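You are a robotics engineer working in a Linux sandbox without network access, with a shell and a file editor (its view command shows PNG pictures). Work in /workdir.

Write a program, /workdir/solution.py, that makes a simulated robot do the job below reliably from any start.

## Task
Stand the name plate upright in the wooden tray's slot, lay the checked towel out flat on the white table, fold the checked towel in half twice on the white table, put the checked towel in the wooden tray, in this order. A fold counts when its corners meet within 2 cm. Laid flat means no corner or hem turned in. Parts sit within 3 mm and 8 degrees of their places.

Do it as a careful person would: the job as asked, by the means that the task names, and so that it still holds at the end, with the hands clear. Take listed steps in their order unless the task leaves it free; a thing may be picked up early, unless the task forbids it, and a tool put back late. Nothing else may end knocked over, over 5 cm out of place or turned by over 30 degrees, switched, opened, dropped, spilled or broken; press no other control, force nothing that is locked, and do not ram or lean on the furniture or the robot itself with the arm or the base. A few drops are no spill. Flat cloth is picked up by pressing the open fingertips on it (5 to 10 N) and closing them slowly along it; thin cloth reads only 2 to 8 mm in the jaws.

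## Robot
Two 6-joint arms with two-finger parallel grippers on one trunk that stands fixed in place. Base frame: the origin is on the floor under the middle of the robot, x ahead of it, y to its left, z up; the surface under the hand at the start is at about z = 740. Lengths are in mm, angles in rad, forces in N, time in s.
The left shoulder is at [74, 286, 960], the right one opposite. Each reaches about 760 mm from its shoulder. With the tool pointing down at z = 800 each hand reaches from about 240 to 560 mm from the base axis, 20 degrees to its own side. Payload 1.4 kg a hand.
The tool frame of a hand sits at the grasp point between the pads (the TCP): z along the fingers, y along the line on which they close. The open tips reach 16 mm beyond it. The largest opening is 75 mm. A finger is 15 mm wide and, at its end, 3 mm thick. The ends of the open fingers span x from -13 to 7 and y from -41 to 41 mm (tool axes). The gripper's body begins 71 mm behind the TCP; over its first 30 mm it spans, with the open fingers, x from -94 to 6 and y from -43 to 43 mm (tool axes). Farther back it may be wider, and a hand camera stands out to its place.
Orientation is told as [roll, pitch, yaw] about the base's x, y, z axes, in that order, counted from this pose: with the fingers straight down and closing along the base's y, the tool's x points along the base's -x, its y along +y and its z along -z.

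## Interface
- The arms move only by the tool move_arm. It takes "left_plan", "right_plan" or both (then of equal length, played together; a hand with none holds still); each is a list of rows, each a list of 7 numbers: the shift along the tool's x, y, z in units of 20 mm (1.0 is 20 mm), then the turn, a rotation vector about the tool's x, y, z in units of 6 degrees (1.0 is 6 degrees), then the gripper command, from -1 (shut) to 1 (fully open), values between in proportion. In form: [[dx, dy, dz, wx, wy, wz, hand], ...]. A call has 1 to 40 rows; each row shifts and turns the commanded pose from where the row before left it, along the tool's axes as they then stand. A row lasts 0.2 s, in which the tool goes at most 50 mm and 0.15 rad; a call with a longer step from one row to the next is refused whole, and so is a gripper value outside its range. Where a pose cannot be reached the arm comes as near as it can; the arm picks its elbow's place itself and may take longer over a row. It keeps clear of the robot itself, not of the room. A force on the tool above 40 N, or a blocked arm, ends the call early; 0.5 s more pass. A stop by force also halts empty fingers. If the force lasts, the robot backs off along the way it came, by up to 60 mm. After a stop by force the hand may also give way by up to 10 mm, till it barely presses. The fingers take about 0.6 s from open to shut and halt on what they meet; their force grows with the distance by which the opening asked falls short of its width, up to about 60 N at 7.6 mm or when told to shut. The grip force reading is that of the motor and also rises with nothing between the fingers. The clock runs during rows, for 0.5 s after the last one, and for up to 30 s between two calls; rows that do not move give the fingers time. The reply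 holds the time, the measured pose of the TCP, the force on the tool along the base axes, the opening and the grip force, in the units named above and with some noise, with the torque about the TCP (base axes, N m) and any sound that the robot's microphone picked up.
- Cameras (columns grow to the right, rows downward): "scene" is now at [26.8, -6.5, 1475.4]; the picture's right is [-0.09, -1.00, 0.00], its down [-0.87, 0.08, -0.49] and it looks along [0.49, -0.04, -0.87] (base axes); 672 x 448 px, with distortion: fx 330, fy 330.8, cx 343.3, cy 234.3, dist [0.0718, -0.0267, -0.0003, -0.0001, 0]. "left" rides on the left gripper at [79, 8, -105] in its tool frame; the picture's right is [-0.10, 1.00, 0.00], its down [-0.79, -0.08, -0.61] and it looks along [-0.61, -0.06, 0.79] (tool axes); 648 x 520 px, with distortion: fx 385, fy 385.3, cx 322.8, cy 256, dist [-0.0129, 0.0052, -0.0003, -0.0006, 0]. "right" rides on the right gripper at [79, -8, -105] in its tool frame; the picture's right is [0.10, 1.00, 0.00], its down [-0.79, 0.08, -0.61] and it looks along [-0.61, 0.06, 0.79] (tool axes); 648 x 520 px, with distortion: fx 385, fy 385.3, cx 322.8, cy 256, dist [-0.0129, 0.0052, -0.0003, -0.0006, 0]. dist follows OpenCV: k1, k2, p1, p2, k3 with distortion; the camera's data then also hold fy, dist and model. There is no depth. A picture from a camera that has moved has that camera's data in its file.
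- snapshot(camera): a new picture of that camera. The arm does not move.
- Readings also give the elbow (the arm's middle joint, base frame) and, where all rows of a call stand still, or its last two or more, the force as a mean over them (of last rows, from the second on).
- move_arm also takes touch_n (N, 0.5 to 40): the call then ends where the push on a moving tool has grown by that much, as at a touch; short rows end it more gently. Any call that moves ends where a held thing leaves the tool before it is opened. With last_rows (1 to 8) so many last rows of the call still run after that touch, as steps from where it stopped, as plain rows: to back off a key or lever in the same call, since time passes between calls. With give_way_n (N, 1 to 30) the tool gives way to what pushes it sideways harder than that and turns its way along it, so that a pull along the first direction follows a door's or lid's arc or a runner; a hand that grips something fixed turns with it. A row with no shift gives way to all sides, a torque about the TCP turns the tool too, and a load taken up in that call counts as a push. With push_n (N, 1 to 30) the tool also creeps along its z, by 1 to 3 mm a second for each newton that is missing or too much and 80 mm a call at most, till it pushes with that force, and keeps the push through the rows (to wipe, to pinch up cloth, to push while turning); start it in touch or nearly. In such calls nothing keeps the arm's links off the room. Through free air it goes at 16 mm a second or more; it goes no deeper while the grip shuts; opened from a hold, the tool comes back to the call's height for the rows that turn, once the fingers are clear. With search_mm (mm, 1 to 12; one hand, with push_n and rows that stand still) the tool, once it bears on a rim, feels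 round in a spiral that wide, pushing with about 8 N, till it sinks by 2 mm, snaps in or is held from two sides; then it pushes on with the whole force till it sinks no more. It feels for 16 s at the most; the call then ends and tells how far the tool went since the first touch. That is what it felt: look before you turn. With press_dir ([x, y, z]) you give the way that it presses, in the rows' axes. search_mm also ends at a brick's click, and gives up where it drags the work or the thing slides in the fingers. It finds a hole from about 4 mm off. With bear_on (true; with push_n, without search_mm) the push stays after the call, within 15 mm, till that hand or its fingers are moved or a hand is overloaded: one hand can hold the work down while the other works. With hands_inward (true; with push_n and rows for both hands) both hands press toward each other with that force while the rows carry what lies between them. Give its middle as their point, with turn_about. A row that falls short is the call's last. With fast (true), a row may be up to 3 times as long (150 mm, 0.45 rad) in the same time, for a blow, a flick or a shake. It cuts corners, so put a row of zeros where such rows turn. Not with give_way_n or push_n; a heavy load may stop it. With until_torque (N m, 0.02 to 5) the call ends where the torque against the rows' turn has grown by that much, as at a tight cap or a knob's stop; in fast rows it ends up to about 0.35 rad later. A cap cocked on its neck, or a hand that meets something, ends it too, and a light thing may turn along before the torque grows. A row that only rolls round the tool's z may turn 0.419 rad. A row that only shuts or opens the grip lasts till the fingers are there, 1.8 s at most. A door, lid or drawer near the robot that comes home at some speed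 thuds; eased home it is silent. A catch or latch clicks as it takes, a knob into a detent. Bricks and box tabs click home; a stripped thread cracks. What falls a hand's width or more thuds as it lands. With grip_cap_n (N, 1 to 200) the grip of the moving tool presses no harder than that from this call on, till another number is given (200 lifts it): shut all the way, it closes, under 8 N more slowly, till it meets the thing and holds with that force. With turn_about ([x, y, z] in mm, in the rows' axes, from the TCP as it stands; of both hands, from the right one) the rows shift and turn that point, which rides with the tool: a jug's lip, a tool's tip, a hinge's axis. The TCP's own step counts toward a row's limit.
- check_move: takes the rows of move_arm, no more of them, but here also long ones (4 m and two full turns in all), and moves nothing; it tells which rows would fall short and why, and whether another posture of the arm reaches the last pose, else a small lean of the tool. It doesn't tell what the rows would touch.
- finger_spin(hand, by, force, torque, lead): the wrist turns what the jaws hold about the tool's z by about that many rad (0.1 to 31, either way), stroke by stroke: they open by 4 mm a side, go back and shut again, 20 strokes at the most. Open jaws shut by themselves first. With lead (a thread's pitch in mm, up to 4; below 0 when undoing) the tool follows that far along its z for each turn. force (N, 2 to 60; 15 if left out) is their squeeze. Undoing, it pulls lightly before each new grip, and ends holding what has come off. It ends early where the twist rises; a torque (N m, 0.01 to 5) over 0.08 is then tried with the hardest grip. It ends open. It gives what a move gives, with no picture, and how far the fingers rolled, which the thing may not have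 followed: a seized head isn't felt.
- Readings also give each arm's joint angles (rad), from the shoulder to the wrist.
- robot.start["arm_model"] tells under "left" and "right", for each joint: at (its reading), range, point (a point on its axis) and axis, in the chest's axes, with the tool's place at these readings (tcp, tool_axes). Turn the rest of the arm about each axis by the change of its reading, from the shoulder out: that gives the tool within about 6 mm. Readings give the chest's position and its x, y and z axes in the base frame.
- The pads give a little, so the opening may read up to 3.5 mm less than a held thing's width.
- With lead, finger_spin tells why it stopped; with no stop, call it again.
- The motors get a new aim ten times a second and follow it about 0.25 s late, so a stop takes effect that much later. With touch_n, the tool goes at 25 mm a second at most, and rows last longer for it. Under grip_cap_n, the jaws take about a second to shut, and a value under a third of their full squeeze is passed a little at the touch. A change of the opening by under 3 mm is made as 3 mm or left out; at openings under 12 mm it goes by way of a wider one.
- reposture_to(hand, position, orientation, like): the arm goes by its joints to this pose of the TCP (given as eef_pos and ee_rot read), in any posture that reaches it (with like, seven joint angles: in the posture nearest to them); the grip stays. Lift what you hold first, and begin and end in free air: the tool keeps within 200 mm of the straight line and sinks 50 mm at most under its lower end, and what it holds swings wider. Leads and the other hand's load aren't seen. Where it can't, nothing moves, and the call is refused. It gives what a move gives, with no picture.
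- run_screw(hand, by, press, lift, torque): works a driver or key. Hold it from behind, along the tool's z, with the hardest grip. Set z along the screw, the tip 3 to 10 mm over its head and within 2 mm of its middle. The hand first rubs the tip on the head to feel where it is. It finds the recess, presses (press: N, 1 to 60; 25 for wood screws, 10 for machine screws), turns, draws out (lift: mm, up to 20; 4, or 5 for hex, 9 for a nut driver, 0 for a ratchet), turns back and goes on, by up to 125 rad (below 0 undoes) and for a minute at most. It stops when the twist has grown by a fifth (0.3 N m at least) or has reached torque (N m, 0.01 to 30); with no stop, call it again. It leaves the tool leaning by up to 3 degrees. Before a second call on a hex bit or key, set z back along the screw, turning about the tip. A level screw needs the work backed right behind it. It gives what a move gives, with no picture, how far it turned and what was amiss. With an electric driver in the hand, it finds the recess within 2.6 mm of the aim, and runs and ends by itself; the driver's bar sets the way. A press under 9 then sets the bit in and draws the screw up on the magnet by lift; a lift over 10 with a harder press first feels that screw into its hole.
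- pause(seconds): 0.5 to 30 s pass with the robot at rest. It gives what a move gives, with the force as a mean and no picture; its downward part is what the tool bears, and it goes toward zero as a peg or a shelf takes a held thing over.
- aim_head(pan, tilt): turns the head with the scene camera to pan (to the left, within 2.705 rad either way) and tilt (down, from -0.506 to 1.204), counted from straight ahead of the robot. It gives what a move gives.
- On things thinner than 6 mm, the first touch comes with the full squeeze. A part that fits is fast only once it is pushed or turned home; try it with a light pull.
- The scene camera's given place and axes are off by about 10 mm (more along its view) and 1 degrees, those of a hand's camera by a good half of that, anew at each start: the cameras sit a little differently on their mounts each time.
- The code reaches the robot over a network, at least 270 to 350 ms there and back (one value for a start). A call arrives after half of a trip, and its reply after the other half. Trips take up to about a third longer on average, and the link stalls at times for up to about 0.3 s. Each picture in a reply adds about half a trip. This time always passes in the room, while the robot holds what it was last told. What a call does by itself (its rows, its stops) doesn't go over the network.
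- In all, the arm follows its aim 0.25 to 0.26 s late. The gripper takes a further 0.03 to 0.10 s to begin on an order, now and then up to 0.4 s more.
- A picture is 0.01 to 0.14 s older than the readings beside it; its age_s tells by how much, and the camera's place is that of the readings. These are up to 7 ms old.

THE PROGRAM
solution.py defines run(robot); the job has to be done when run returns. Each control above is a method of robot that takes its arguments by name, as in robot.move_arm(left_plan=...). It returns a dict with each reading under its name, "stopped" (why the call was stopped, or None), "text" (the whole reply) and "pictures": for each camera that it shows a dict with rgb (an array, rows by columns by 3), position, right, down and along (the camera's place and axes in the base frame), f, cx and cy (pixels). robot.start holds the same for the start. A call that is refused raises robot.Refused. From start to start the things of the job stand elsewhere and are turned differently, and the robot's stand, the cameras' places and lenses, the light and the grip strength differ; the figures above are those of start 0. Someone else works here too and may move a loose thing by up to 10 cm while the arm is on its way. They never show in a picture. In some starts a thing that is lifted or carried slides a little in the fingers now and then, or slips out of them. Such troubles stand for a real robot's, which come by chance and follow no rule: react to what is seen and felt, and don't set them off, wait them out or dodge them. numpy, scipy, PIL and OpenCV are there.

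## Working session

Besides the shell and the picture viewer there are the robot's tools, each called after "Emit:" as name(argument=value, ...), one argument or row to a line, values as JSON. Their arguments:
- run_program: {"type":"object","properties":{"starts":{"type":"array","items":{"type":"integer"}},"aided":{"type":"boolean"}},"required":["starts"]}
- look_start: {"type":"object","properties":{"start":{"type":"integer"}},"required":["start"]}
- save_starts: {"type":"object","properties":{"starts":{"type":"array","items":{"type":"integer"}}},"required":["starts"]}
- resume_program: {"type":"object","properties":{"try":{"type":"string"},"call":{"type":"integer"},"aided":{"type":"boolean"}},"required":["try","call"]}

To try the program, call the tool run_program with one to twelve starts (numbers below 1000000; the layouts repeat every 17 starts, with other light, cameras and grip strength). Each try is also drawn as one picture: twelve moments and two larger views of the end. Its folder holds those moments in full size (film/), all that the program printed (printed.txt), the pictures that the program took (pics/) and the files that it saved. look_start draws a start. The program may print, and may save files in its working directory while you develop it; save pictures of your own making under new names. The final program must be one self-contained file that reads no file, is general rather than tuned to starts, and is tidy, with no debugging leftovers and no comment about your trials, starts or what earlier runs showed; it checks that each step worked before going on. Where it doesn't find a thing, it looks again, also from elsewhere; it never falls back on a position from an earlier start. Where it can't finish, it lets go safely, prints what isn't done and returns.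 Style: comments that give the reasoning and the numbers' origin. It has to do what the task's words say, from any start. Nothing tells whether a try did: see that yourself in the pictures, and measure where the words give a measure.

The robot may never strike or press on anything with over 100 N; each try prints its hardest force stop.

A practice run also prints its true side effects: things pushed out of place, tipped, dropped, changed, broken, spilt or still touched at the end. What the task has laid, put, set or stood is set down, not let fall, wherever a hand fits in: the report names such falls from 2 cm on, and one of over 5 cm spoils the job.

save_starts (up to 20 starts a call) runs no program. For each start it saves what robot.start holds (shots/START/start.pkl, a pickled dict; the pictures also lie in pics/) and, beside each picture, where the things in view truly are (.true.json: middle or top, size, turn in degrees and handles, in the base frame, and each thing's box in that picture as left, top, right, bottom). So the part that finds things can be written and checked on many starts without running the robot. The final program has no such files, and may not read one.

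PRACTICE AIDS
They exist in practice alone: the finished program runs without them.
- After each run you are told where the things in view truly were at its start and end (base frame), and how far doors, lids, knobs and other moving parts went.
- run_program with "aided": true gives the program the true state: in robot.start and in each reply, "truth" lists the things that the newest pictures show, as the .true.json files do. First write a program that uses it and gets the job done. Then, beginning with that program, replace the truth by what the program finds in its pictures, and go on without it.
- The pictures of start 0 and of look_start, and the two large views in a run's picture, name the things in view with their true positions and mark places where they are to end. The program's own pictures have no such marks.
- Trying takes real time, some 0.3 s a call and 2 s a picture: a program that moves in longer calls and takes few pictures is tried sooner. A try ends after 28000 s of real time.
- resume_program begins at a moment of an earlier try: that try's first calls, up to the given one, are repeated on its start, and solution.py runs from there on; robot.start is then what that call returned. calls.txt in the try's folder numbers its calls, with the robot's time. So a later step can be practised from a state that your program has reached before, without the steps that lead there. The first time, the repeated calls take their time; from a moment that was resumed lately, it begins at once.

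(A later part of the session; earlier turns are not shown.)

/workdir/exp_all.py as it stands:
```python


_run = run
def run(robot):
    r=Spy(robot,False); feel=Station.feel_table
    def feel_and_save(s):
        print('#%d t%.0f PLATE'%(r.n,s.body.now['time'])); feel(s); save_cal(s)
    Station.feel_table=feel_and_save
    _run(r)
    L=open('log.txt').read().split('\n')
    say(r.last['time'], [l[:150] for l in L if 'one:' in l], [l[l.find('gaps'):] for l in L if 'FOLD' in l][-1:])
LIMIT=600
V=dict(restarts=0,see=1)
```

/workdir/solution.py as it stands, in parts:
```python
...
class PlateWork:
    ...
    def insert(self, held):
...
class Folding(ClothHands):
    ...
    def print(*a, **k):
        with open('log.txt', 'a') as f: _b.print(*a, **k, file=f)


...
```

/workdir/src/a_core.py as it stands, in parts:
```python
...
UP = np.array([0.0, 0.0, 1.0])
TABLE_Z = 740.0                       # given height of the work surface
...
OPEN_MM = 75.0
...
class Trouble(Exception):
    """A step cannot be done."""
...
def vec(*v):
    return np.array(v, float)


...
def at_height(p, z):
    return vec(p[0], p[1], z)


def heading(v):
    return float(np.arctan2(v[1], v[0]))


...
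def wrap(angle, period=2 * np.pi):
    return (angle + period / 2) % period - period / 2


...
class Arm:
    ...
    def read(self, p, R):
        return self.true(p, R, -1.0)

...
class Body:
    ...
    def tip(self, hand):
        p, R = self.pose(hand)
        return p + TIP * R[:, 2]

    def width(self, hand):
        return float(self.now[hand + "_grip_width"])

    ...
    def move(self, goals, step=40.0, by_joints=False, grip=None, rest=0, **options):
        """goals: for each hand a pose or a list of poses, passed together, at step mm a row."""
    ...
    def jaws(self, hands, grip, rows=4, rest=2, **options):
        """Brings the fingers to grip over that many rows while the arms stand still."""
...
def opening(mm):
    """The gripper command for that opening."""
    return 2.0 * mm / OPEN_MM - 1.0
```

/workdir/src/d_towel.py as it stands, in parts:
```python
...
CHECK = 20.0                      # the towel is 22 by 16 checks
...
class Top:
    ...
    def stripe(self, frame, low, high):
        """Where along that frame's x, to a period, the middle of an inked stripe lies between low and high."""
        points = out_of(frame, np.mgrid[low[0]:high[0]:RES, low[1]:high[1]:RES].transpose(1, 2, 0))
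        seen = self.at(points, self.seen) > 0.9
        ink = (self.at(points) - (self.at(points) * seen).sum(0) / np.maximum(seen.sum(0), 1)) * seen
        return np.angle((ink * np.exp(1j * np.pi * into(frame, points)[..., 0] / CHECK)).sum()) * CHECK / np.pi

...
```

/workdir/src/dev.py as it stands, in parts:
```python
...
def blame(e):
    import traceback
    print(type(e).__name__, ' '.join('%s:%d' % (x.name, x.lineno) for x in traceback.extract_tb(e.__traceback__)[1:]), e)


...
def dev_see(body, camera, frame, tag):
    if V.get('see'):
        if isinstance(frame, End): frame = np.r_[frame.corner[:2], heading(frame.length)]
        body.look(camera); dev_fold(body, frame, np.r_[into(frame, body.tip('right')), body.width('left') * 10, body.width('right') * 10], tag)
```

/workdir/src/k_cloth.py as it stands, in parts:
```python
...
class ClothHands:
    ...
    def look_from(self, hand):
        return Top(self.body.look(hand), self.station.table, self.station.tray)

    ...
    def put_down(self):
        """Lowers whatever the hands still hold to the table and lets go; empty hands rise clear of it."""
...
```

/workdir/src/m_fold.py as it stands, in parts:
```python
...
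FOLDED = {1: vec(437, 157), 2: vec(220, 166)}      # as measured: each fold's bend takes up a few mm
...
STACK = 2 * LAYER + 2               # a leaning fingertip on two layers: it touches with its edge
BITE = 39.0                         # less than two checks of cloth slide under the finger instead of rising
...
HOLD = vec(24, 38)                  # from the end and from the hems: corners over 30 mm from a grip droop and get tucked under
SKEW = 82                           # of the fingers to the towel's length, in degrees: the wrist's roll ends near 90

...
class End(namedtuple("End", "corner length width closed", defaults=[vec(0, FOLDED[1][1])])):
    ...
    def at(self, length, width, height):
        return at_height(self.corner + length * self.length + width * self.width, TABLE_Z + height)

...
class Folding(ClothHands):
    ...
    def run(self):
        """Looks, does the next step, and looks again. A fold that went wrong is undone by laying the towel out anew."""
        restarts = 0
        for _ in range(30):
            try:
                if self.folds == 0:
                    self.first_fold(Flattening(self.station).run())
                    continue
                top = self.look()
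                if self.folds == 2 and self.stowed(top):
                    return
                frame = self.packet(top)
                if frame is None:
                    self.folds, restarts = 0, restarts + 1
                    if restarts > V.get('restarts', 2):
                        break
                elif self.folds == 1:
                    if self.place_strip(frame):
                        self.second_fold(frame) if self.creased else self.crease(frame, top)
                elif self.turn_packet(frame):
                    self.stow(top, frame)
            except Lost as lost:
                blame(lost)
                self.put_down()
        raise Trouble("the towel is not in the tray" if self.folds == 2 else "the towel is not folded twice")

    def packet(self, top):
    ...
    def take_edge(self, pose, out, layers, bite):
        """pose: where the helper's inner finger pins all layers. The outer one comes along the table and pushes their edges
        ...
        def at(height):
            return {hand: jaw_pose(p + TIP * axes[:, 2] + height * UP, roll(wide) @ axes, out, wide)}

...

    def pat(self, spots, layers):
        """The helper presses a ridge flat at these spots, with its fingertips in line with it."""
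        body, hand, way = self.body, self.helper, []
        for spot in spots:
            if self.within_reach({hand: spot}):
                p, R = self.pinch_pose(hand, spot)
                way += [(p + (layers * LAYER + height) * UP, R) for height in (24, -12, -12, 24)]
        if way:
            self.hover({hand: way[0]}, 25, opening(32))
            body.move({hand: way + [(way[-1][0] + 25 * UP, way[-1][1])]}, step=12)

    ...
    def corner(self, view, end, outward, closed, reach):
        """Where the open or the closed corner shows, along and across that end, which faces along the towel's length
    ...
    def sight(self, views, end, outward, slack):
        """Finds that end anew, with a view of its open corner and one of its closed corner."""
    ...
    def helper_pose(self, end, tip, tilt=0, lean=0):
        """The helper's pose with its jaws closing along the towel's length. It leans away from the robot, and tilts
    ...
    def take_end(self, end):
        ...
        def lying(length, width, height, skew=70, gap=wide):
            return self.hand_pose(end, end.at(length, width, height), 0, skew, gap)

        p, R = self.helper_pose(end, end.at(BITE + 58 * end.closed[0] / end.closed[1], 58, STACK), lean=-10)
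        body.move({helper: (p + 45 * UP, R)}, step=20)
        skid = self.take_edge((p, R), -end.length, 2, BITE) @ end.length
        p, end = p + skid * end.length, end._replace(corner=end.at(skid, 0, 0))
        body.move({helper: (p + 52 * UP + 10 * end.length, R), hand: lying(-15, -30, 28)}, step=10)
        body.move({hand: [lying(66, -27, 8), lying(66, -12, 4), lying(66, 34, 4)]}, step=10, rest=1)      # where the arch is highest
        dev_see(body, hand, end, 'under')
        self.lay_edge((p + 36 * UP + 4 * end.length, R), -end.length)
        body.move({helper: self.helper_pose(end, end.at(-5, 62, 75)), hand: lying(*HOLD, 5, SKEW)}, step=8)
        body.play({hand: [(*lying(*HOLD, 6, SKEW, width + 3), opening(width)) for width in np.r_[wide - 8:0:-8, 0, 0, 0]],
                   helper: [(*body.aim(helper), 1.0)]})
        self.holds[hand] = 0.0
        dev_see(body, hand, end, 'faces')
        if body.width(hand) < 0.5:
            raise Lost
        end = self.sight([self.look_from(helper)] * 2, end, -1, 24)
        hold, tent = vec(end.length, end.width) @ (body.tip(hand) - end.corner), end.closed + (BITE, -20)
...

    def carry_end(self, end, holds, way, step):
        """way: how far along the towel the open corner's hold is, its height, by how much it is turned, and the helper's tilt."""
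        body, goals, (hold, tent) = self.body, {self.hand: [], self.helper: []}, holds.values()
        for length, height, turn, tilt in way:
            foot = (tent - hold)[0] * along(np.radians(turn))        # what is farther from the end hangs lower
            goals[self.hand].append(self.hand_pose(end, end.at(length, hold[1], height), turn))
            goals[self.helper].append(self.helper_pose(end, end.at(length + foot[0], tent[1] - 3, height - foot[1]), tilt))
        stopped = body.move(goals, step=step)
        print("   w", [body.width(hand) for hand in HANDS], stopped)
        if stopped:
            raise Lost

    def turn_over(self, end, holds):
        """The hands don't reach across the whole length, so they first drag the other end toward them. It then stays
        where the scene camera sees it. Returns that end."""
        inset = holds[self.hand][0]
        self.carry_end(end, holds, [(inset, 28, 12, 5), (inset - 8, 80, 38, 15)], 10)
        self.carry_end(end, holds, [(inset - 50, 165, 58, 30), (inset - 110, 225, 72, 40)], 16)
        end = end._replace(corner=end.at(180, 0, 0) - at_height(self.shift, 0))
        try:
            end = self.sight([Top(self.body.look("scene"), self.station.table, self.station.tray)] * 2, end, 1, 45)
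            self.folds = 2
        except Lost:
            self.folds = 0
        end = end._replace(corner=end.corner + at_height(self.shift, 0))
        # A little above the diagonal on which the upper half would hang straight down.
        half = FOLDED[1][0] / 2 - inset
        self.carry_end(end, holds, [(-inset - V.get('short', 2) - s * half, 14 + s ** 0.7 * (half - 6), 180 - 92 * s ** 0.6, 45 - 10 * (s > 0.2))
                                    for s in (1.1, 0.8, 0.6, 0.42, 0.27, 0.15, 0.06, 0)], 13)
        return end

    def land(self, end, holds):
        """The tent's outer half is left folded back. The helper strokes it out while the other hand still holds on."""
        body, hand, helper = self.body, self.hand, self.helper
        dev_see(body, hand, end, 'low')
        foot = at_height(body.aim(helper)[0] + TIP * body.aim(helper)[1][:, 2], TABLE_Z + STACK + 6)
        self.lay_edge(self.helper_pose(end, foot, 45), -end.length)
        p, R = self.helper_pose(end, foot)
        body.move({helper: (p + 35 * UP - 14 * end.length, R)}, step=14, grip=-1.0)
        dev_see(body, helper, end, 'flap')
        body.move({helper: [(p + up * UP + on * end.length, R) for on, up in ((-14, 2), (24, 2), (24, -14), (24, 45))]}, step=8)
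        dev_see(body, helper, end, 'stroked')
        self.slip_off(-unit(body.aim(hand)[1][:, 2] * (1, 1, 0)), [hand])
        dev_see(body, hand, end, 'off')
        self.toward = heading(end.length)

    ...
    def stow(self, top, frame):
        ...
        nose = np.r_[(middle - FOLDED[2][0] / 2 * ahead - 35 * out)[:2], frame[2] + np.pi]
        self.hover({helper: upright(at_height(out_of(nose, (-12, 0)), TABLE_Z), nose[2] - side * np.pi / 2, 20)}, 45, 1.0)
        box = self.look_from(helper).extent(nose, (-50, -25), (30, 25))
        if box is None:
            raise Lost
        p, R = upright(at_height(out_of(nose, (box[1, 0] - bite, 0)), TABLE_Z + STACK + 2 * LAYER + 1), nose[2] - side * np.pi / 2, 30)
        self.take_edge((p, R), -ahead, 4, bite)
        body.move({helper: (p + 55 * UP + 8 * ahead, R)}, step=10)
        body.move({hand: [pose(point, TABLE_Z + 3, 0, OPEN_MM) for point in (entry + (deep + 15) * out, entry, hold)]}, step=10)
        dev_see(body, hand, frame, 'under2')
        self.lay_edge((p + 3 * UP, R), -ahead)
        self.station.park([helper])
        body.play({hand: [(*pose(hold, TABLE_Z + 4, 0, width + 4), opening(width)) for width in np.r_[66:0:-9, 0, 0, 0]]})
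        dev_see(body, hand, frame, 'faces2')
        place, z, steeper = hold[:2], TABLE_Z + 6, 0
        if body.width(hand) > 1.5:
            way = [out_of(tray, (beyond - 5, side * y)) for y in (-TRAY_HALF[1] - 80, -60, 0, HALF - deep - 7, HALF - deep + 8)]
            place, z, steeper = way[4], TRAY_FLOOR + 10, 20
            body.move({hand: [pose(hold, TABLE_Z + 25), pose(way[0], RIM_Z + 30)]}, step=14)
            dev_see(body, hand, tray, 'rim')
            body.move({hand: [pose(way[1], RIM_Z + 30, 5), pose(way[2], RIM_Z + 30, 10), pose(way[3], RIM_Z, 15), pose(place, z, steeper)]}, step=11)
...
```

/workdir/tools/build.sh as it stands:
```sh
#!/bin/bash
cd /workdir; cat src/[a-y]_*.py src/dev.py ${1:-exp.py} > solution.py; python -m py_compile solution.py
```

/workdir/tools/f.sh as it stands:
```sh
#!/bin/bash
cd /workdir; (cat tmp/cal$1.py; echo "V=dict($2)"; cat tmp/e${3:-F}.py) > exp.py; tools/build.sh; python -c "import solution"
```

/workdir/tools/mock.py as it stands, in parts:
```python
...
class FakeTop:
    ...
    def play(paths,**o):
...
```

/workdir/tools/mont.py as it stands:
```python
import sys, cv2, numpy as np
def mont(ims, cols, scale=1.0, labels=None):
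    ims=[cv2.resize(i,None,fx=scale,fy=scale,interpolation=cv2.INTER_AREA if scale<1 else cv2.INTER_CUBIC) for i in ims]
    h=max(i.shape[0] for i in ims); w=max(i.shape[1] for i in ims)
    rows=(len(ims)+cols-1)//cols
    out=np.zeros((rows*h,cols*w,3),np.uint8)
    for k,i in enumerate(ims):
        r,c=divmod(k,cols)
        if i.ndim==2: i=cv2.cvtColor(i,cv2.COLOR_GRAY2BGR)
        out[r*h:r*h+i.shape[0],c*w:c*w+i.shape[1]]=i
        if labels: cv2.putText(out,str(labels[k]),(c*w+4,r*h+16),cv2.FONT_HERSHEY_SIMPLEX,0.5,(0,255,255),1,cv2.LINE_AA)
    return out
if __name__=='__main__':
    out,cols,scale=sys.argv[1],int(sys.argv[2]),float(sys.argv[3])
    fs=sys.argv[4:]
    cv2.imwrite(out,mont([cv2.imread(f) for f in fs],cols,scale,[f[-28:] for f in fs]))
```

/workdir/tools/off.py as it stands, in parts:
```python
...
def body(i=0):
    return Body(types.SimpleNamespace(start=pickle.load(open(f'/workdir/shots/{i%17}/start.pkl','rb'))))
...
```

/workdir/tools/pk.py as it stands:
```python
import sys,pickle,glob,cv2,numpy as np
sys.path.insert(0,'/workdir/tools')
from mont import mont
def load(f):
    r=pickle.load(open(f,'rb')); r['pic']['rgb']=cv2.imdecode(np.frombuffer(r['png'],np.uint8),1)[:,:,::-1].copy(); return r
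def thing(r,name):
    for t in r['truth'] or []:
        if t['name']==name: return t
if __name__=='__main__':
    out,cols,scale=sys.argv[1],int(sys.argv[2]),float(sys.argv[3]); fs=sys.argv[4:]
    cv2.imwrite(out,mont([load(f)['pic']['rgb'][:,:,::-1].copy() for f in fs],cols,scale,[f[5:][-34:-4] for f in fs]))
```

```bash
cd /workdir && cat src/d_towel.py | sed -n 1,170p; cat > tmp/q.py <<'E'
import sys; sys.path.insert(0,'tools'); sys.path.insert(0,'.')
from pk import *
from solution import *
for f in ('s020_left','s043_left','s072_left'):
    r=load('runs/144_start5/%s.pkl'%f); p=r['pic']; s=r['state']
    print(p['position'],p['along'],s['left_eef_pos'],np.degrees(s['left_ee_rot']),s['right_eef_pos'],np.degrees(s['right_ee_rot']),thing(r,'checked towel')['own_corners'])
E
python tmp/q.py
```

```text
# ---------------------------------------------------------------- seeing the table and the towel

TABLE_SIZE = vec(590, 1070)       # as measured, like the towel's size
CHECK = 20.0                      # the towel is 22 by 16 checks
TOWEL = vec(440, 320)
CLOTH_Z = TABLE_Z + 1.5
RES = 2.0                         # mm a pixel in top views, about the scene camera's resolution


def level_grid(low, high):
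    x, y = np.meshgrid(np.arange(low[0], high[0], RES), np.arange(low[1], high[1], RES), indexing="ij")
    return np.stack([x, y, np.full_like(x, CLOTH_Z)], -1)


def find_table(view, tray):
    """The table top's (low, high) corners. It stands square to the robot, so each edge is a line with a
    gradient nearly all along it. The stand hides the near edge, which follows from the depth."""
    grid = level_grid((200, -1100), (1100, 1100))
    x, y = grid[:, 0, 0], grid[0, :, 1]
    red, yellow = view.hues(0.5)
    layers = [sample(image, view.project(grid)) for image in (np.log(view.rgb[..., 1] + np.float32(10)), 3 * red, 3 * yellow)]

    def edges(axis, part):
        slopes = [ndimage.gaussian_filter(layer, np.roll((2, 6), axis), order=np.roll((1, 0), axis)) for layer in layers]
        return np.percentile(np.linalg.norm(slopes, axis=0)[part], 20, axis=1 - axis)

    back = edges(0, np.s_[:, np.abs(y - tray[1] + np.sign(tray[1]) * 250) < 300]) * (np.abs(x - tray[0] - 300) < 180)
    far = x[np.argmax(back > 0.7 * back.max())]
    sides = edges(1, (x > far - 400) & (x < far - 15))
    pairs = sides * np.interp(y + TABLE_SIZE[1], y, ndimage.maximum_filter1d(sides, 21), right=0)
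    right = y[np.argmax(pairs * (np.abs(y + TABLE_SIZE[1] / 2 - tray[1]) < TABLE_SIZE[1] / 2 - 70))]
    return vec(far - TABLE_SIZE[0], right), vec(far, right + TABLE_SIZE[1])


class Top:
    """The table from above, in units of the towel's red ink; the white checks look like the table."""

    def __init__(self, view, table, tray):
        self.view, self.low = view, table[0] - 30
        grid = level_grid(self.low, table[1] + 30)
        self.points, pixels = grid[..., :2], view.project(grid)
        behind = view.on_level(pixels, RIM_Z + 30)
        on_tray = [(np.abs(into(tray, p)) < TRAY_HALF + (25, 8)).all(-1) for p in (grid, behind)]
        self.seen = (view.inside(pixels, 2) & (sample(view.hidden().astype(np.float32), pixels) < 0.5) &
                     (sample(view.rgb[..., 0], pixels) > 28) & ~on_tray[0] & ~on_tray[1] &
                     ((self.points > table[0] - 5) & (self.points < table[1] + 5)).all(-1))
        red = sample(view.hues(0.5)[0], pixels)
        # Against the table, log(R/G) measures 0.27 more on pink checks and 0.93 more on red ones.
        ink = np.interp(red - np.percentile(red[self.seen], 20), (0.03, 0.27, 0.5, 0.93), (0, 1, 1.5, 2))
        self.ink = (ink * self.seen).astype(np.float32)
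        self.cloth = self.outline()

    def outline(self):
        """The patch that holds the most red checks, with the white ones filled in."""
        inked = cv2.morphologyEx((self.ink > 0.7).astype(np.uint8), cv2.MORPH_OPEN, np.ones((3, 3), np.uint8))
        closed = cv2.morphologyEx(inked, cv2.MORPH_CLOSE, cv2.getStructuringElement(cv2.MORPH_ELLIPSE, (21, 21)))
        labels, _ = ndimage.label(ndimage.binary_fill_holes(closed))
        reds = np.bincount(labels.ravel(), ((self.ink > 1.6) & (labels > 0)).ravel())
        return (labels == reds.argmax()) & (reds.max() > 100)

    def share(self):
        return self.cloth.sum() * RES ** 2 / TOWEL.prod()

    def at(self, points, image=None):
        image = self.ink if image is None else image.astype(np.float32)
        return sample(image, ((points - self.low) / RES)[..., ::-1])

    def inner(self, depth):
        """The points that lie at least that deep inside the outline."""
        return self.points[cv2.distanceTransform(self.cloth.astype(np.uint8), cv2.DIST_L2, 5) * RES >= depth]

    def bare(self, clearance):
        """The points with nothing but table that far round them."""
        free = (self.seen & ~self.cloth).astype(np.uint8)
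        return self.points[cv2.distanceTransform(free, cv2.DIST_L2, 5) * RES >= clearance]

    def offset(self, other, point, guess, radius, reach):
        """Where the cloth that lies round point here lies in the other view: the shift, within reach of
        guess, and how alike the two then look (0 to 1)."""
        half, more = int(radius / RES), int(reach / RES)
        patch, window = (point + cells((-n, -n), (n + 1, n + 1)) * RES for n in (half, half + more))
        ours, weight = self.at(patch), self.at(patch, self.seen) * (np.linalg.norm(patch - point, axis=-1) < radius)
        theirs, seen = other.at(window + guess), other.at(window + guess, other.seen)
        sums = [cv2.matchTemplate(np.float32(a * seen), np.float32(b * weight), cv2.TM_CCORR)
                for a, b in ((theirs, ours), (theirs ** 2, 1), (1, ours ** 2))]
        likeness = sums[0] / np.sqrt(np.maximum(sums[1] * sums[2], 1.0))
        best = np.array(np.unravel_index(likeness.argmax(), likeness.shape))
        print("   offset", guess + (best - more) * RES, "%.2f" % likeness.max(), radius)
        return guess + (best - more) * RES, likeness.max()

    def within(self, tip, reach):
        """The point that lies deepest in the outline within reach of tip: at a corner, on its bisector."""
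        depth = cv2.distanceTransform(self.cloth.astype(np.uint8), cv2.DIST_L2, 5)
        depth[np.linalg.norm(self.points - tip, axis=-1) > reach] = 0
        return self.points.reshape(-1, 2)[depth.argmax()] if depth.max() > 0 else tip

    def ends(self, worth, count):
        """The points of the towel, 90 mm or more apart, for which worth, a function of points, is highest."""
        points, found = self.inner(1), []
        while len(points) and len(found) < count:
            found.append(points[np.argmax(worth(points))])
            points = points[np.linalg.norm(points - found[-1], axis=1) > 90]
        return found

    def extent(self, frame, low, high):
        """The box, in that frame, round all ink between low and high; None if there is next to none."""
        points = into(frame, self.points[self.cloth & (self.ink > 0.6)])
        points = points[((points > low) & (points < high)).all(1)]
        return np.percentile(points, (0.5, 99.5), axis=0) + [[-RES / 2], [RES / 2]] if len(points) > 100 else None

    def grain(self, point):
        """The heading of the threads round point, to a quarter turn: the checks' edges run along them."""
        slopes = as_complex(np.stack(np.gradient(ndimage.gaussian_filter(self.ink, 1)), -1))
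        slopes = slopes[self.seen & (np.linalg.norm(self.points - point, axis=-1) < 35)]
        return float(np.angle((np.abs(slopes) * np.exp(4j * np.angle(slopes))).sum()) / 4)

    def stripe(self, frame, low, high):
        """Where along that frame's x, to a period, the middle of an inked stripe lies between low and high."""
        points = out_of(frame, np.mgrid[low[0]:high[0]:RES, low[1]:high[1]:RES].transpose(1, 2, 0))
        seen = self.at(points, self.seen) > 0.9
        ink = (self.at(points) - (self.at(points) * seen).sum(0) / np.maximum(seen.sum(0), 1)) * seen
        return np.angle((ink * np.exp(1j * np.pi * into(frame, points)[..., 0] / CHECK)).sum()) * CHECK / np.pi

    def reds(self):
        """The middles of the red checks."""
        smooth = ndimage.gaussian_filter(self.ink, 4 / RES)
        peaks = self.points[(smooth == ndimage.maximum_filter(smooth, 9)) & (smooth > 1.35) & self.cloth]
        if not len(peaks):
            return peaks
        around = np.mgrid[-14:15:2, -14:15:2].reshape(2, -1).T
        around = around[np.linalg.norm(around, axis=1) < 15]
        for _ in range(3):
            weights = np.clip(self.at(peaks[:, None] + around) - 1.2, 1e-3, 0.5)
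            peaks = peaks + weights @ around / weights.sum(1, keepdims=True)
        return peaks

    def sheets(self, reds=None):
        """The open parts of the towel, the largest first. Each starts from two red checks, if possible with a third at a right angle."""
        reds = self.reds() if reds is None else reds
        z = as_complex(reds)
        seeds, found, used = [], [], set()
        for i, j in zip(*np.nonzero(np.abs(np.abs(z - z[:, None]) - 2 * CHECK) < 5)):
            step = z[j] - z[i]
            seeds.append((abs(abs(step) - 2 * CHECK) + min(np.abs(z - z[i] - 1j * step).min(), 8), i, np.angle(step)))
        for _, i, angle in sorted(seeds):
            if i not in used:
                found.append(Sheet(self, reds, i, angle))
                used.update(found[-1].members)
        found.sort(key=lambda sheet: -len(sheet.members))
        return [sheet for k, sheet in enumerate(found)
                if all(np.isin(sheet.members, larger.members).mean() < 0.5 for larger in found[:k])]


def reds_in_tray(view, tray):
    """The area of red checks, in mm2, that shows inside the tray and round its rim. Their
    log(R/G) exceeds log(G/B) by 0.55; on the wood it falls short by 0.1."""
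    places = cells((-95, -75), (96, 76)) * RES
    red, yellow = view.hues(0.5)
    points = out_of(tray, places)
    reds = sample(red - yellow, view.project(np.dstack([points, np.full(points.shape[:2], RIM_Z - 8)]))) > 0.3
    inside = (np.abs(places) < TRAY_HALF + 4).all(-1)
    return (reds & inside).sum() * RES ** 2, (reds & ~inside).sum() * RES ** 2


def as_complex(points):
    return np.asarray(points, float) @ (1, 1j)


[349.4 -13.3 890.1] [ 0.8  0.1 -0.6] [450.7, 1.0, 808.7] [ -1.9 -14.4  14.2] [424.0, 13.0, 762.5] [ 53.2  -1.1 -64.2] [[430.0, -29.0, 754.0], [426.0, -29.0, 763.0], [296.0, 388.0, 744.0], [299.0, 384.0, 741.0]]
[365.5 -44.7 888.5] [ 0.9  0.1 -0.4] [481.7, -26.9, 830.9] [-11.  -25.3  22. ] [442.5, -11.5, 753.2] [ 54.   -0.8 -63.6] [[443.0, -43.0, 767.0], [446.0, -36.0, 765.0], [295.0, 370.0, 744.0], [298.0, 367.0, 741.0]]
[358.5  -9.3 885.5] [ 0.8  0.1 -0.6] [458.1, 8.6, 802.2] [ -0.7 -13.6  14.9] [429.1, 0.5, 753.9] [ 54.2  -0.8 -67.3] [[442.0, -20.0, 755.0], [414.0, -25.0, 775.0], [294.0, 388.0, 744.0], [296.0, 385.0, 741.0]]
```

```bash
cd /workdir && python - <<'E'
import re
s=open('src/m_fold.py').read()
old=s[s.index("        body.move({helper: self.helper_pose(end, end.at(-5, 62, 75)), hand: lying(*HOLD, 5, SKEW)}, step=8)"):s.index("    def carry_end(")]
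new='''        body.move({helper: self.helper_pose(end, end.at(20, 145, 60))}, step=20, grip=opening(wide))
        body.move({hand: lying(*HOLD, 5, SKEW)}, step=8)
        if body.play({hand: [(*lying(*HOLD, 6, SKEW, width + 3), opening(width)) for width in np.r_[wide - 8:0:-8, 0, 0, 0]]}):
            body.jaws([hand], -1.0, rows=3)
        self.holds[hand] = 0.0
        dev_see(body, hand, end, 'faces')
        if body.width(hand) < 0.5:
            raise Lost
        hold = vec(end.length, end.width) @ (body.tip(hand) - end.corner) + (4, -8)        # the arch has drawn the hems in
        tent = self.corner(self.look_from(helper), end, -1, True, 24) + (BITE, -20)
        print("   hold", hold, tent)
        pose = self.helper_pose(end, end.at(*tent, STACK))
        body.move({helper: (pose[0] + 50 * UP, pose[1])}, step=20)
        self.take_edge(pose, -end.length, 2, BITE)
        return end, {hand: hold, helper: tent}

'''
s=s.replace(old,new)
old=s[s.index("    def turn_over("):s.index("    def land(")]
new='''    def stripes(self, top, end):
        """Where the inked stripes lie near the open corner, along the towel and across it."""
        frame = np.r_[end.at(-75, 75, 0)[:2], heading(end.length)]
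        return vec(*(top.stripe(frame + (0, 0, turn), (-40, -40), (40, 40)) for turn in (0, self.side * np.pi / 2)))

    def turn_over(self, end, holds):
        """The hands don't reach across the whole length, so they first drag the other end toward them. It then stays
        where the scene camera sees it. Returns that end."""
        inset = holds[self.hand][0]
        self.carry_end(end, holds, [(inset, 28, 12, 5), (inset - 8, 80, 38, 15)], 10)
        self.carry_end(end, holds, [(inset - 50, 165, 58, 30), (inset - 110, 225, 72, 40)], 16)
        top, end = self.look_from("scene"), end._replace(corner=end.at(180, 0, 0) - at_height(self.shift, 0))
        try:
            end = self.sight([top] * 2, end, 1, 45)
            self.folds = 2
        except Lost:
            self.folds = 0
        seen, end = end, end._replace(corner=end.corner + at_height(self.shift, 0))
        # A little above the diagonal on which the upper half would hang straight down.
        half = FOLDED[1][0] / 2 - inset
        self.carry_end(end, holds, [(-inset - SHORT - s * half, 14 + s ** 0.7 * (half - 6), 180 - 92 * s ** 0.6, 45 - 10 * (s > 0.2))
                                    for s in (1.1, 0.8, 0.6, 0.42, 0.27, 0.15, 0.06, 0)], 13)
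        # Both sides have an even number of checks, so the stripes of a true fold lie one check off those below them.
        dev_see(self.body, "scene", end, 'before')
        miss = wrap(self.stripes(self.look_from("scene"), seen) - self.stripes(top, seen) + CHECK + (SHORT, -4), 2 * CHECK)
        print("   MISS", miss - (SHORT, 0))
        end = end._replace(corner=end.at(*-miss, 0))
        self.carry_end(end, holds, [(-inset, 14, 180, 45)], 8)
        return end

'''
s=s.replace(old,new)
s=s.replace('SKEW = 82 ','SHORT = 10                          # the upper half can be drawn on, but not pushed back\nSKEW = 82 ')
open('src/m_fold.py','w').write(s)
E
cat tools/mock.py | head -60; python tools/mock.py 1 | tail -5
```

```text
"""kinematic dry run of the folding stage on every layout"""
import sys; sys.path.insert(0,'/workdir/tools')
from off import *
import off, traceback
G=off.__dict__
G['V']={}
for n in ('dev_fold','dev_see','dev_pinch','dev_state','blame'): G[n]=lambda *a,**k:None
G['print']=lambda *a,**k:None
import builtins; say=builtins.print
class FakeTop:
    def grain(s,p): return 0
def trial(x0,y0):
    b=body(0); st=Station.__new__(Station); st.body=b; st.near='right'; st.tray=vec(x0+285,y0-112,0); st.table=(vec(x0,y0+788-1070),vec(x0+590,y0+788))
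    b.robot.n=0
    f=Folding(st); bad={}
    def play(paths,**o):
        who=[x.name+':%d'%x.lineno for x in traceback.extract_stack() if x.name not in('play','move','trial','<module>','hover','jaws')][-1]
        for h,path in paths.items():
            for p,R,g in path:
                m=b.arm[h].margin(p,R); hull=p+HAND_HULL@R.T; c=(hull[:,2]-f.floor(hull)).min()
                q=b.arm[h].joints(p,R); P=np.array(b.arm[h].points(q)[2:]) if q is not None else np.ones((1,3))*999; d=np.hypot(np.maximum(P[:,0]-160,0),np.maximum(np.abs(P[:,2]-872)-22,0)).min()
                if m<0.04 or c<5 or d<40:
                    k=(who,h); bad[k]=tuple(np.minimum(bad.get(k,(9,999,999)),(round(m,2),round(c),round(d))))
            b.told[h]=path[-1][:2]; b.grip[h]=path[-1][2]
    b.play=play; b.reading=lambda h:b.told[h]; b.width=lambda h:4.0; b.now=dict(b.now)
    f.level=lambda *a:None
    f.press=lambda poses,t:b.move({h:f.pressed(h,*p) for h,p in poses.items()})
    f.match=lambda spots,top:({h:vec(0,0) for h in spots},(f.peer(spots,150),f.peer(spots,30))[1])
    class T:
        def extent(s,fr,lo,hi): return np.array([[-50,-30],[0,30.]])
    f.look_from=lambda h:T()
    f.sight=lambda views,end,*a:end
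    G['Top']=lambda *a:None; b.look=lambda c:None
    def step(name,fn):
        try: return fn()
        except Exception as e: bad[(name,type(e).__name__,' '.join('%s:%d'%(x.name,x.lineno) for x in traceback.extract_tb(e.__traceback__)[2:]))]=0
    st.park(); y=f.room(wish=60)[2]; x=max(x0+195,480)-22; goals=[]
    f.slide=lambda a,g,p,w:(goals.append(g),Folding.slide(f,a,g,p,w))
    step('place',lambda:f.place_strip(vec(x,y,np.pi/2))); st.park(); g=goals[0]
    step('crease',lambda:f.crease(g,None)); st.park()
    for dx,dy,da in ((0,0,0),)+(((17,-20,-4),(17,20,4),(-17,20,-4),(-17,-20,4)) if len(sys.argv)>1 else ()):
        step('second%d%d'%(dx,dy),lambda:f.second_fold(g+(dx,dy,np.radians(da)))); st.park()
    fr=np.r_[out_of(g,(-140,0)),g[2]]
    for _ in range(5):
        goals=[]; sl=Folding.slide
        f.slide=lambda a,g,p,w:(goals.append(g),sl(f,a,g,p,w))
        if step('turn',lambda:f.turn_packet(fr)): break
        st.park(); fr=fr+(goals[0]-fr)*(1,1,0.8)
    step('stow',lambda:f.stow(None,fr))
    say(x0,y0,fr.round(2),{k:v and tuple(map(float,v)) for k,v in bad.items()})
for x0,y0 in ((185,-308),(285,-308),(135,-308),(185,-158),(285,-158),(235,-358),(135,-158)): trial(x0,y0)
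135 -308 [402.   58.5   0. ] {('second00', 'AttributeError', 'second_fold:2190 turn_over:2260 stripes:2239 <genexpr>:2239'): 0, ('second17-20', 'AttributeError', 'second_fold:2190 turn_over:2260 stripes:2239 <genexpr>:2239'): 0, ('second1720', 'AttributeError', 'second_fold:2190 turn_over:2260 stripes:2239 <genexpr>:2239'): 0, ('take_end:2205', 'right'): (0.15, 34.0, 40.0), ('second-1720', 'AttributeError', 'second_fold:2190 turn_over:2260 stripes:2239 <genexpr>:2239'): 0, ('second-17-20', 'AttributeError', 'second_fold:2190 turn_over:2260 stripes:2239 <genexpr>:2239'): 0, ('stow:2336', 'right'): (0.81, 5.0, 226.0)}
185 -158 [402.   58.5   0. ] {('second00', 'AttributeError', 'second_fold:2190 turn_over:2260 stripes:2239 <genexpr>:2239'): 0, ('second17-20', 'AttributeError', 'second_fold:2190 turn_over:2260 stripes:2239 <genexpr>:2239'): 0, ('second1720', 'AttributeError', 'second_fold:2190 turn_over:2260 stripes:2239 <genexpr>:2239'): 0, ('take_end:2205', 'right'): (0.15, 34.0, 40.0), ('second-1720', 'AttributeError', 'second_fold:2190 turn_over:2260 stripes:2239 <genexpr>:2239'): 0, ('second-17-20', 'AttributeError', 'second_fold:2190 turn_over:2260 stripes:2239 <genexpr>:2239'): 0, ('stow:2336', 'right'): (0.93, 5.0, 263.0)}
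285 -158 [435.   58.5   0. ] {('second00', 'AttributeError', 'second_fold:2190 turn_over:2260 stripes:2239 <genexpr>:2239'): 0, ('second17-20', 'AttributeError', 'second_fold:2190 turn_over:2260 stripes:2239 <genexpr>:2239'): 0, ('second1720', 'AttributeError', 'second_fold:2190 turn_over:2260 stripes:2239 <genexpr>:2239'): 0, ('take_end:2205', 'right'): (0.15, 34.0, 40.0), ('second-1720', 'AttributeError', 'second_fold:2190 turn_over:2260 stripes:2239 <genexpr>:2239'): 0, ('second-17-20', 'AttributeError', 'second_fold:2190 turn_over:2260 stripes:2239 <genexpr>:2239'): 0, ('stow:2336', 'right'): (0.87, 5.0, 354.0)}
235 -358 [402.   58.5   0. ] {('second00', 'AttributeError', 'second_fold:2190 turn_over:2260 stripes:2239 <genexpr>:2239'): 0, ('second17-20', 'AttributeError', 'second_fold:2190 turn_over:2260 stripes:2239 <genexpr>:2239'): 0, ('second1720', 'AttributeError', 'second_fold:2190 turn_over:2260 stripes:2239 <genexpr>:2239'): 0, ('take_end:2205', 'right'): (0.19, 34.0, 37.0), ('second-1720', 'AttributeError', 'second_fold:2190 turn_over:2260 stripes:2239 <genexpr>:2239'): 0, ('second-17-20', 'AttributeError', 'second_fold:2190 turn_over:2260 stripes:2239 <genexpr>:2239'): 0, ('stow:2336', 'right'): (0.39, 5.0, 325.0)}
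135 -158 [402.   58.5   0. ] {('second00', 'AttributeError', 'second_fold:2190 turn_over:2260 stripes:2239 <genexpr>:2239'): 0, ('second17-20', 'AttributeError', 'second_fold:2190 turn_over:2260 stripes:2239 <genexpr>:2239'): 0, ('second1720', 'AttributeError', 'second_fold:2190 turn_over:2260 stripes:2239 <genexpr>:2239'): 0, ('take_end:2205', 'right'): (0.15, 34.0, 40.0), ('second-1720', 'AttributeError', 'second_fold:2190 turn_over:2260 stripes:2239 <genexpr>:2239'): 0, ('second-17-20', 'AttributeError', 'second_fold:2190 turn_over:2260 stripes:2239 <genexpr>:2239'): 0, ('stow:2336', 'right'): (0.86, 5.0, 219.0)}
```

```bash
cd /workdir && sed -i 's/        def extent(s,fr,lo,hi): return np.array(\[\[-50,-30\],\[0,30.\]\])/&\n        def stripe(s,*a): return 0.0/' tools/mock.py && for s in 4 14 7 9 10 0; do grep -B3 -A1 'under2' runs/141_start$s/log.txt | cut -c1-200; done; F=""; for s in 4 14 7 9 10 0; do n=$(grep 'under2' runs/141_start$s/log.txt | head -1 | cut -d' ' -f1 | tr -d '#'); F="$F runs/141_start$s/s$(printf %03d $n)_right.pkl"; done; python tools/pk.py tmp/a.png 3 0.8 $F
```

```text
   level l 0.06
#280 edge 7.2 [-1.6 -4.9 -1.1]
#282 STOPPED stopped in row 10 (right hand): the force on the tool passed its limit at 40 N (the readings are fro [array([-1., -0.,  0.]), array([-1.,  0.,  0.])]
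#283 t664 FOLD [412.  57.] -1.0 [-19. -64.  35. 748.] under2 true 99,90,3 98,90,2 98,88,0 48,41,0 z [3, 42, 42, 0] 72 gaps [1, 68, 70, 2, 3, 70]
#289 t679 FOLD [412.  57.] -1.0 [ 23. -40. 275.   0.] faces2 true 100,89,3 99,90,2 99,88,0 48,42,0 z [3, 12, 7, 0] 22 gaps [1, 68, 70, 2, 3, 70]
--
   level l 0.06
#308 edge 7.8 [-1.  -6.9 -0.2]
#310 STOPPED stopped in row 12 (right hand): the force on the tool passed its limit at 40 N (the readings are fro [array([0., 0., 0.]), array([ 0.,  1., -0.])]
#311 t725 FOLD [402.  51.] -4.0 [-20. -60.  35. 751.] under2 true 100,94,3 99,95,2 100,93,0 52,45,0 z [2, 51, 43, 0] 72 gaps [1, 68, 68, 2, 3, 69]
#317 t740 FOLD [402.  51.] -4.0 [ 22. -39. 273.  29.] faces2 true 99,105,3 98,106,2 98,104,0 55,50,0 z [2, 12, 1, 0] 27 gaps [1, 68, 70, 2, 3, 70]
   level l 0.12
#320 edge 6.7 [-2.1 -3.3 -0.7]
#322 STOPPED stopped in row 11 (right hand): the force on the tool passed its limit at 40 N (the readings are fro [array([-0., -0.,  1.]), array([2., 2., 0.])]
#323 t723 FOLD [432.  63.] -1.0 [-23. -69.  55. 744.] under2 true 95,92,5 100,83,0 104,80,1 79,67,0 z [5, 42, 38, 0] 70 gaps [11, 28, 30, 5, 14, 26]
#329 t738 FOLD [432.  63.] -1.0 [ 22. -47. 292.  33.] faces2 true 93,93,6 99,84,0 103,81,1 78,68,0 z [6, 11, 13, 0] 28 gaps [11, 28, 30, 5, 15, 26]
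   level l 0.02
#283 edge 2.4 [ 2.7 -3.8 -0. ]
#285 STOPPED stopped in row 12 (right hand): the force on the tool passed its limit at 40 N (the readings are fro [array([-1., -0., -0.]), array([-1.,  0.,  0.])]
#286 t679 FOLD [431.  65.] 1.0 [-13. -56.  24. 746.] under2 true 93,66,2 71,67,3 85,78,3 74,78,0 z [3, 34, 51, 0] 75 gaps [22, 11, 22, 17, 13, 11]
#292 t694 FOLD [431.  65.] 1.0 [ 29. -45. 269.  30.] faces2 true 96,85,0 74,84,4 87,96,2 76,95,0 z [2, 0, 11, 0] 35 gaps [22, 11, 21, 17, 13, 11]
   level l 0.09
   level l 0.04
#280 edge 6.7 [-2.5 -5.5 -2.2]
#283 t640 FOLD [408.  63.] -1.0 [ 29. -27.  32. 748.] under2 true 87,77,19 76,78,5 86,85,4 60,70,0 z [4, 49, 55, 0] 69 gaps [17, 30, 33, 12, 17, 18]
  settle l 9 0.8
   level l 0.16
   level l 0.06
#276 edge 5.0 [-3.  -3.1  0.1]
#279 t665 FOLD [415.  58.] -1.0 [ 31. -25.  50. 750.] under2 true 101,83,2 77,85,3 97,85,2 78,69,0 z [2, 23, 49, 0] 68 gaps [24, 24, 27, 20, 4, 16]
#285 t680 FOLD [415.  58.] -1.0 [ 27. -43. 294.  38.] faces2 true 104,89,4 80,91,4 100,91,3 82,76,0 z [4, 0, 14, 0] 34 gaps [24, 24, 26, 20, 4, 15]
   level l 0.18
   level l 0.14
#282 edge 3.4 [-1.7 -2.5 -2.2]
#285 t636 FOLD [409.  66.] -1.0 [ 28. -31.  34. 749.] under2 true 98,70,0 36,62,4 69,91,2 15,41,0 z [0, 37, 50, 8] 73 gaps [62, 73, 87, 44, 35, 29]
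#291 t650 FOLD [409.  66.] -1.0 [ 25. -46. 270.  30.] faces2 true 103,75,0 40,64,4 73,92,2 19,44,0 z [0, 12, 6, 5] 43 gaps [63, 73, 89, 44, 34, 29]
```

View /workdir/tmp/a.png

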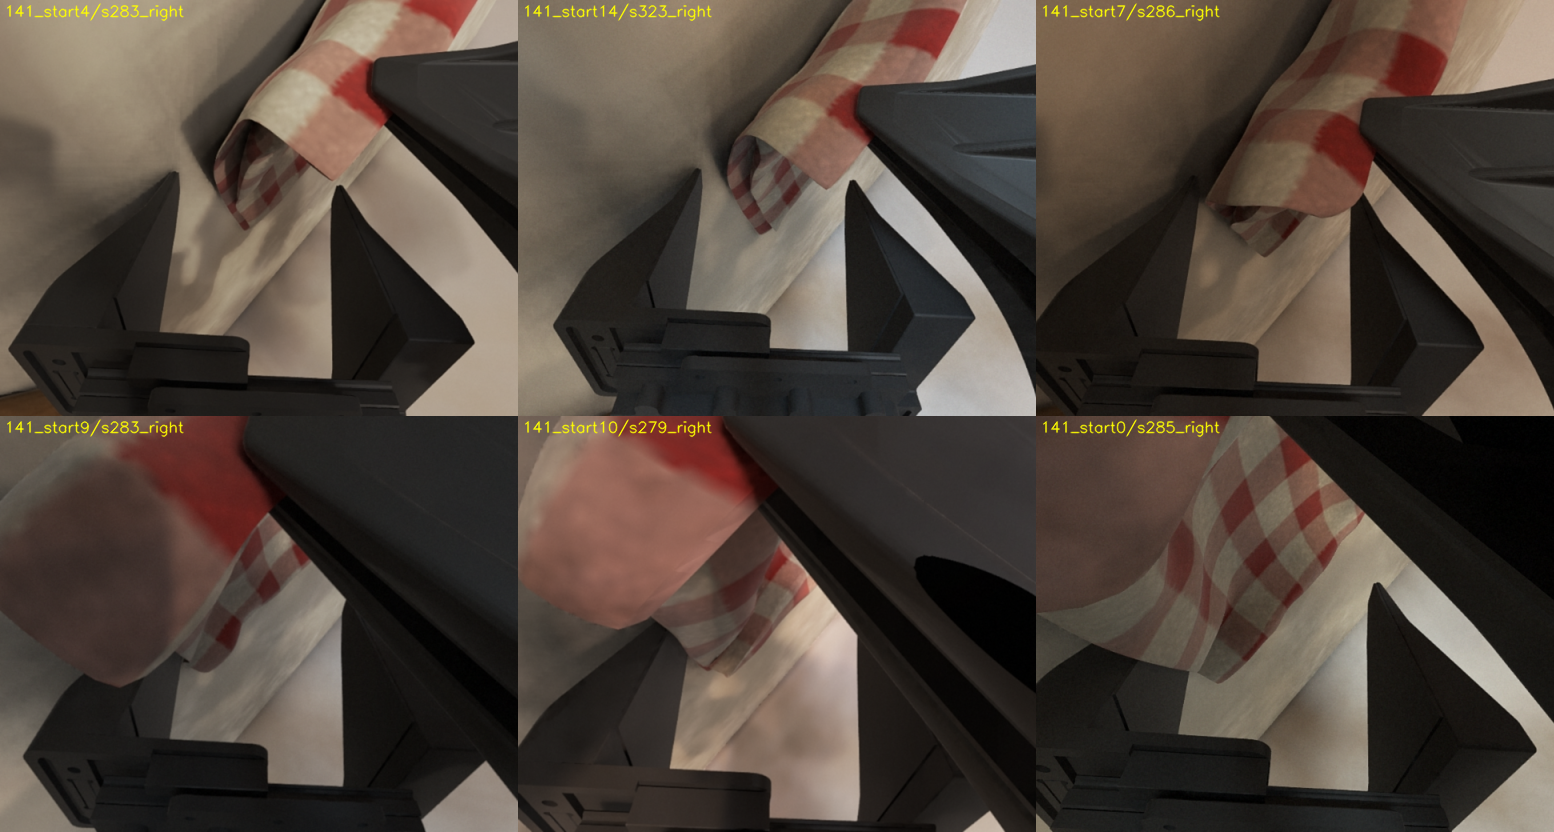

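```bash
cd /workdir && python - <<'E'
s=open('src/m_fold.py').read()
s=s.replace("""        body.move({hand: [lying(66, -27, 8), lying(66, -12, 4), lying(66, 34, 4)]}, step=10, rest=1)      # where the arch is highest
""","""        self.slip_under([lying(66, width, CLEAR) for width in (-27, 34)])      # where the arch is highest
""")
s=s.replace("body.move({hand: lying(*HOLD, 5, SKEW)}, step=8)","body.move({hand: lying(*HOLD, CLEAR - 2, SKEW)}, step=8)")
s=s.replace("""        body.move({hand: [pose(point, TABLE_Z + 3, 0, OPEN_MM) for point in (entry + (deep + 15) * out, entry, hold)]}, step=10)
""","""        self.slip_under([pose(point, TABLE_Z + CLEAR + 2, 0, OPEN_MM) for point in (entry + (deep + 15) * out, entry, hold)])
""")
s=s.replace("body.play({hand: [(*pose(hold, TABLE_Z + 4, 0, width + 4), opening(width)) for width in np.r_[66:0:-9, 0, 0, 0]]})",
"if body.play({hand: [(*pose(hold, TABLE_Z + 8, 0, width + 4), opening(width)) for width in np.r_[66:0:-9, 0, 0, 0]]}):\n            body.jaws([hand], -1.0, rows=3)")
s=s.replace('''    def pat(self''','''    def slip_under(self, way):
        """The lower finger goes under the lifted towel. If its tip meets the table it jams, and tries again higher up."""
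        for higher in (0, 6):
            if not self.body.move({self.hand: [(p + higher * UP, R) for p, R in way]}, step=10, rest=1):
                return
        raise Lost

    def pat(self''')
s=s.replace("SHORT = 10 ","CLEAR = 9                           # a slanting finger is 3 mm lower than its pad, and its height is known to 4 mm\nSHORT = 10 ")
s=s.replace("""                blame(lost)
                self.put_down()
        raise Trouble("the towel is not in""","""                blame(lost)
                self.put_down()
                if V.get('once'): break
        raise Trouble("the towel is not in""")
open('src/m_fold.py','w').write(s)
E
tools/build.sh exp_all.py; python tools/mock.py | cut -c1-300; tools/f.sh 57_5 "see=1,restarts=0,once=1,folds=1,toward=103,creased=True,shift=(-4,-2)"
```

```text
185 -308 [402.   58.5   0. ] {('stow:2346', 'right'): (0.82, 5.0, 275.0)}
285 -308 [435.   58.5   0. ] {('stow:2346', 'right'): (0.28, 5.0, 370.0)}
135 -308 [402.   58.5   0. ] {('stow:2346', 'right'): (0.81, 5.0, 226.0)}
185 -158 [402.   58.5   0. ] {('stow:2346', 'right'): (0.93, 5.0, 263.0)}
285 -158 [435.   58.5   0. ] {('stow:2346', 'right'): (0.87, 5.0, 354.0)}
235 -358 [402.   58.5   0. ] {('stow:2346', 'right'): (0.39, 5.0, 325.0)}
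135 -158 [402.   58.5   0. ] {('stow:2346', 'right'): (0.86, 5.0, 219.0)}
```

Emit:
resume_program(
  try="142_start5",
  call=172,
  aided=true,
)

```text
start 5: the program ran to its end; ended at 1199 s after 351 calls; force stops 0; side effects: none; picture: runs/145_start5/film.png
truly, at the start (base frame, mm): name plate middle [238.0, -357.0, 768.0], turned -58.0 degrees; checked towel middle [447.0, 238.0, 759.0], its own corners [[408.0, 245.0, 741.0], [339.0, 164.0, 770.0], [445.0, 144.0, 741.0], [608.0, 287.0, 741.0]], 30% lying open; white table top [480.0, -55.0, 740.0], turned -90.0 degrees; linen tray top [470.0, -420.0, 746.0], turned -90.0 degrees; wooden tray middle [461.0, -420.0, 755.0], turned -90.0 degrees
truly, at the end (base frame, mm): name plate middle [238.0, -357.0, 768.0], turned -58.0 degrees; checked towel middle [437.0, 167.0, 744.0], its own corners [[322.0, 366.0, 741.0], [318.0, 354.0, 741.0], [412.0, -56.0, 748.0], [495.0, 9.0, 741.0]], 50% lying open; white table top [480.0, -55.0, 740.0], turned -90.0 degrees
t (True, np.float64(391.9845363021726)) {'left'}
  miss [ 2.4 -0.7 0. ]
#211 r 512,-209 y71 w2.3 c3 d22
 span 448 lag 26
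#217 t919 open 0.76(21,0,6,21) [70] 2.00 1.66 1.41 0.06 faults 44 slack 8
#222 t932 open 0.79(4,0,6,2) [64, 7] 1.98 1.47 1.41 0.14 faults 78 slack 14
 hem 2 [80. 0.]
  miss [ 1.9 -2.  0. ] [ 1.6 -0.4 0. ]
#235 l 344,89 y-89 w2.3 c1 d86
#235 r 358,-204 y93 w2.3 c2 d21
 span 314 lag 9
#245 t980 open 0.93(0,2,4,13) [83] 0.18 0.17 1.41 0.06 faults 17 slack 3
 hem 0 [0. 0.]
  miss [ 1.1 -0.4 0. ] [3.2 0.6 0. ]
#256 l 523,225 y-87 w2.3 c0 d19
#256 r 539,-181 y90 w2.3 c3 d11
 span 424 lag 10
#266 t1026 open 0.97(0,0,4,6) [87] 0.10 0.11 0.47 0.29 faults 0 slack 7
  flanks [-0.2 -1.6]
  flanks [-0.8 -2.2]
  miss [ 0.6 -0.5 0. ] [ 2.7 -0.  0. ]
  miss [-1.6 1.2 0. ] [ 2.3 -0.1 0. ]
#289 l 431,148 y-90 w2.0 c1 d150
#289 r 432,-152 y90 w2.0 c3 d145
 span 316 lag 3
  topple [(array([479.2, 216.4, 800.5]), np.float64(0.0)), (array([481.7, -95. , 802.1]), np.float64(0.0))]
 settle l 23 0.6
 settle r 28 0.6
#299 t1088 FOLD [450. 55.] 89.0 [434. 167.] packet1 true 221,80,0 211,87,0 -213,86,8 -206,77,0 z [15, 0, 8, 16] 16 gaps [12, 13, 428, 425, 435, 418]
#305 t1107 FOLD [429. 214.] 103.0 [437. 165.] packet1 true 220,81,0 209,88,0 -215,88,7 -208,80,0 z [15, 0, 7, 17] 17 gaps [12, 12, 429, 424, 435, 418]
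#315 t1137 FOLD [429. 214.] 103.0 [436. 164.] packet1 true 220,81,0 210,87,0 -214,87,10 -208,80,0 z [12, 0, 10, 13] 13 gaps [12, 13, 429, 425, 435, 418]
  end [5.7 9.4] [ 1.5 163.8] -0.3786205258442764
  end [-0.  0.3] [ -3.7 154.7] 0.18109164637956315
#318 t1143 FOLD [406. -11.] 103.0 [ -4. 154.] sight true 434,9,0 424,16,0 0,14,10 5,7,0 z [12, 0, 10, 13] 13 gaps [12, 13, 429, 425, 435, 418]
  miss [ 2.4 0.2 -0. ]
#324 edge 5.5 [ 7.8 -13.6 -1. ] [ 7.6 -12.7 19.1]
#327 t1162 FOLD [408. -23.] 103.0 [ 73. -38. 27. 421.] under true 429,10,0 420,15,0 34,-38,53 19,-40,19 z [14, 0, 9, 57] 66 gaps [10, 37, 414, 393, 402, 405]
#334 t1174 FOLD [408. -23.] 103.0 [ 24. -42. 421. 20.] faces true 429,10,0 419,15,0 -8,-21,22 0,-34,0 z [14, 0, 22, 14] 36 gaps [11, 27, 431, 430, 439, 421]
  hold [28.1 33.7] [ 35. 142.6]
  miss [ 2.7 -1.2 0. ]
#343 edge 2.0 [ 8.3 -13.9  1.4] [ 0.8 -0.1 0.6]
  w [2.0, 2.0] fell short
Lost second_fold:2199 turn_over:2254 carry_end:2243 
#346 STOPPED stopped in row 7 (left hand): the arm was blocked (hand on the other arm); the commanded pose is now [array([ 0., -0., -0.]), array([3., 1., 0.])]
Trouble run:2011 the towel is not folded twice
```

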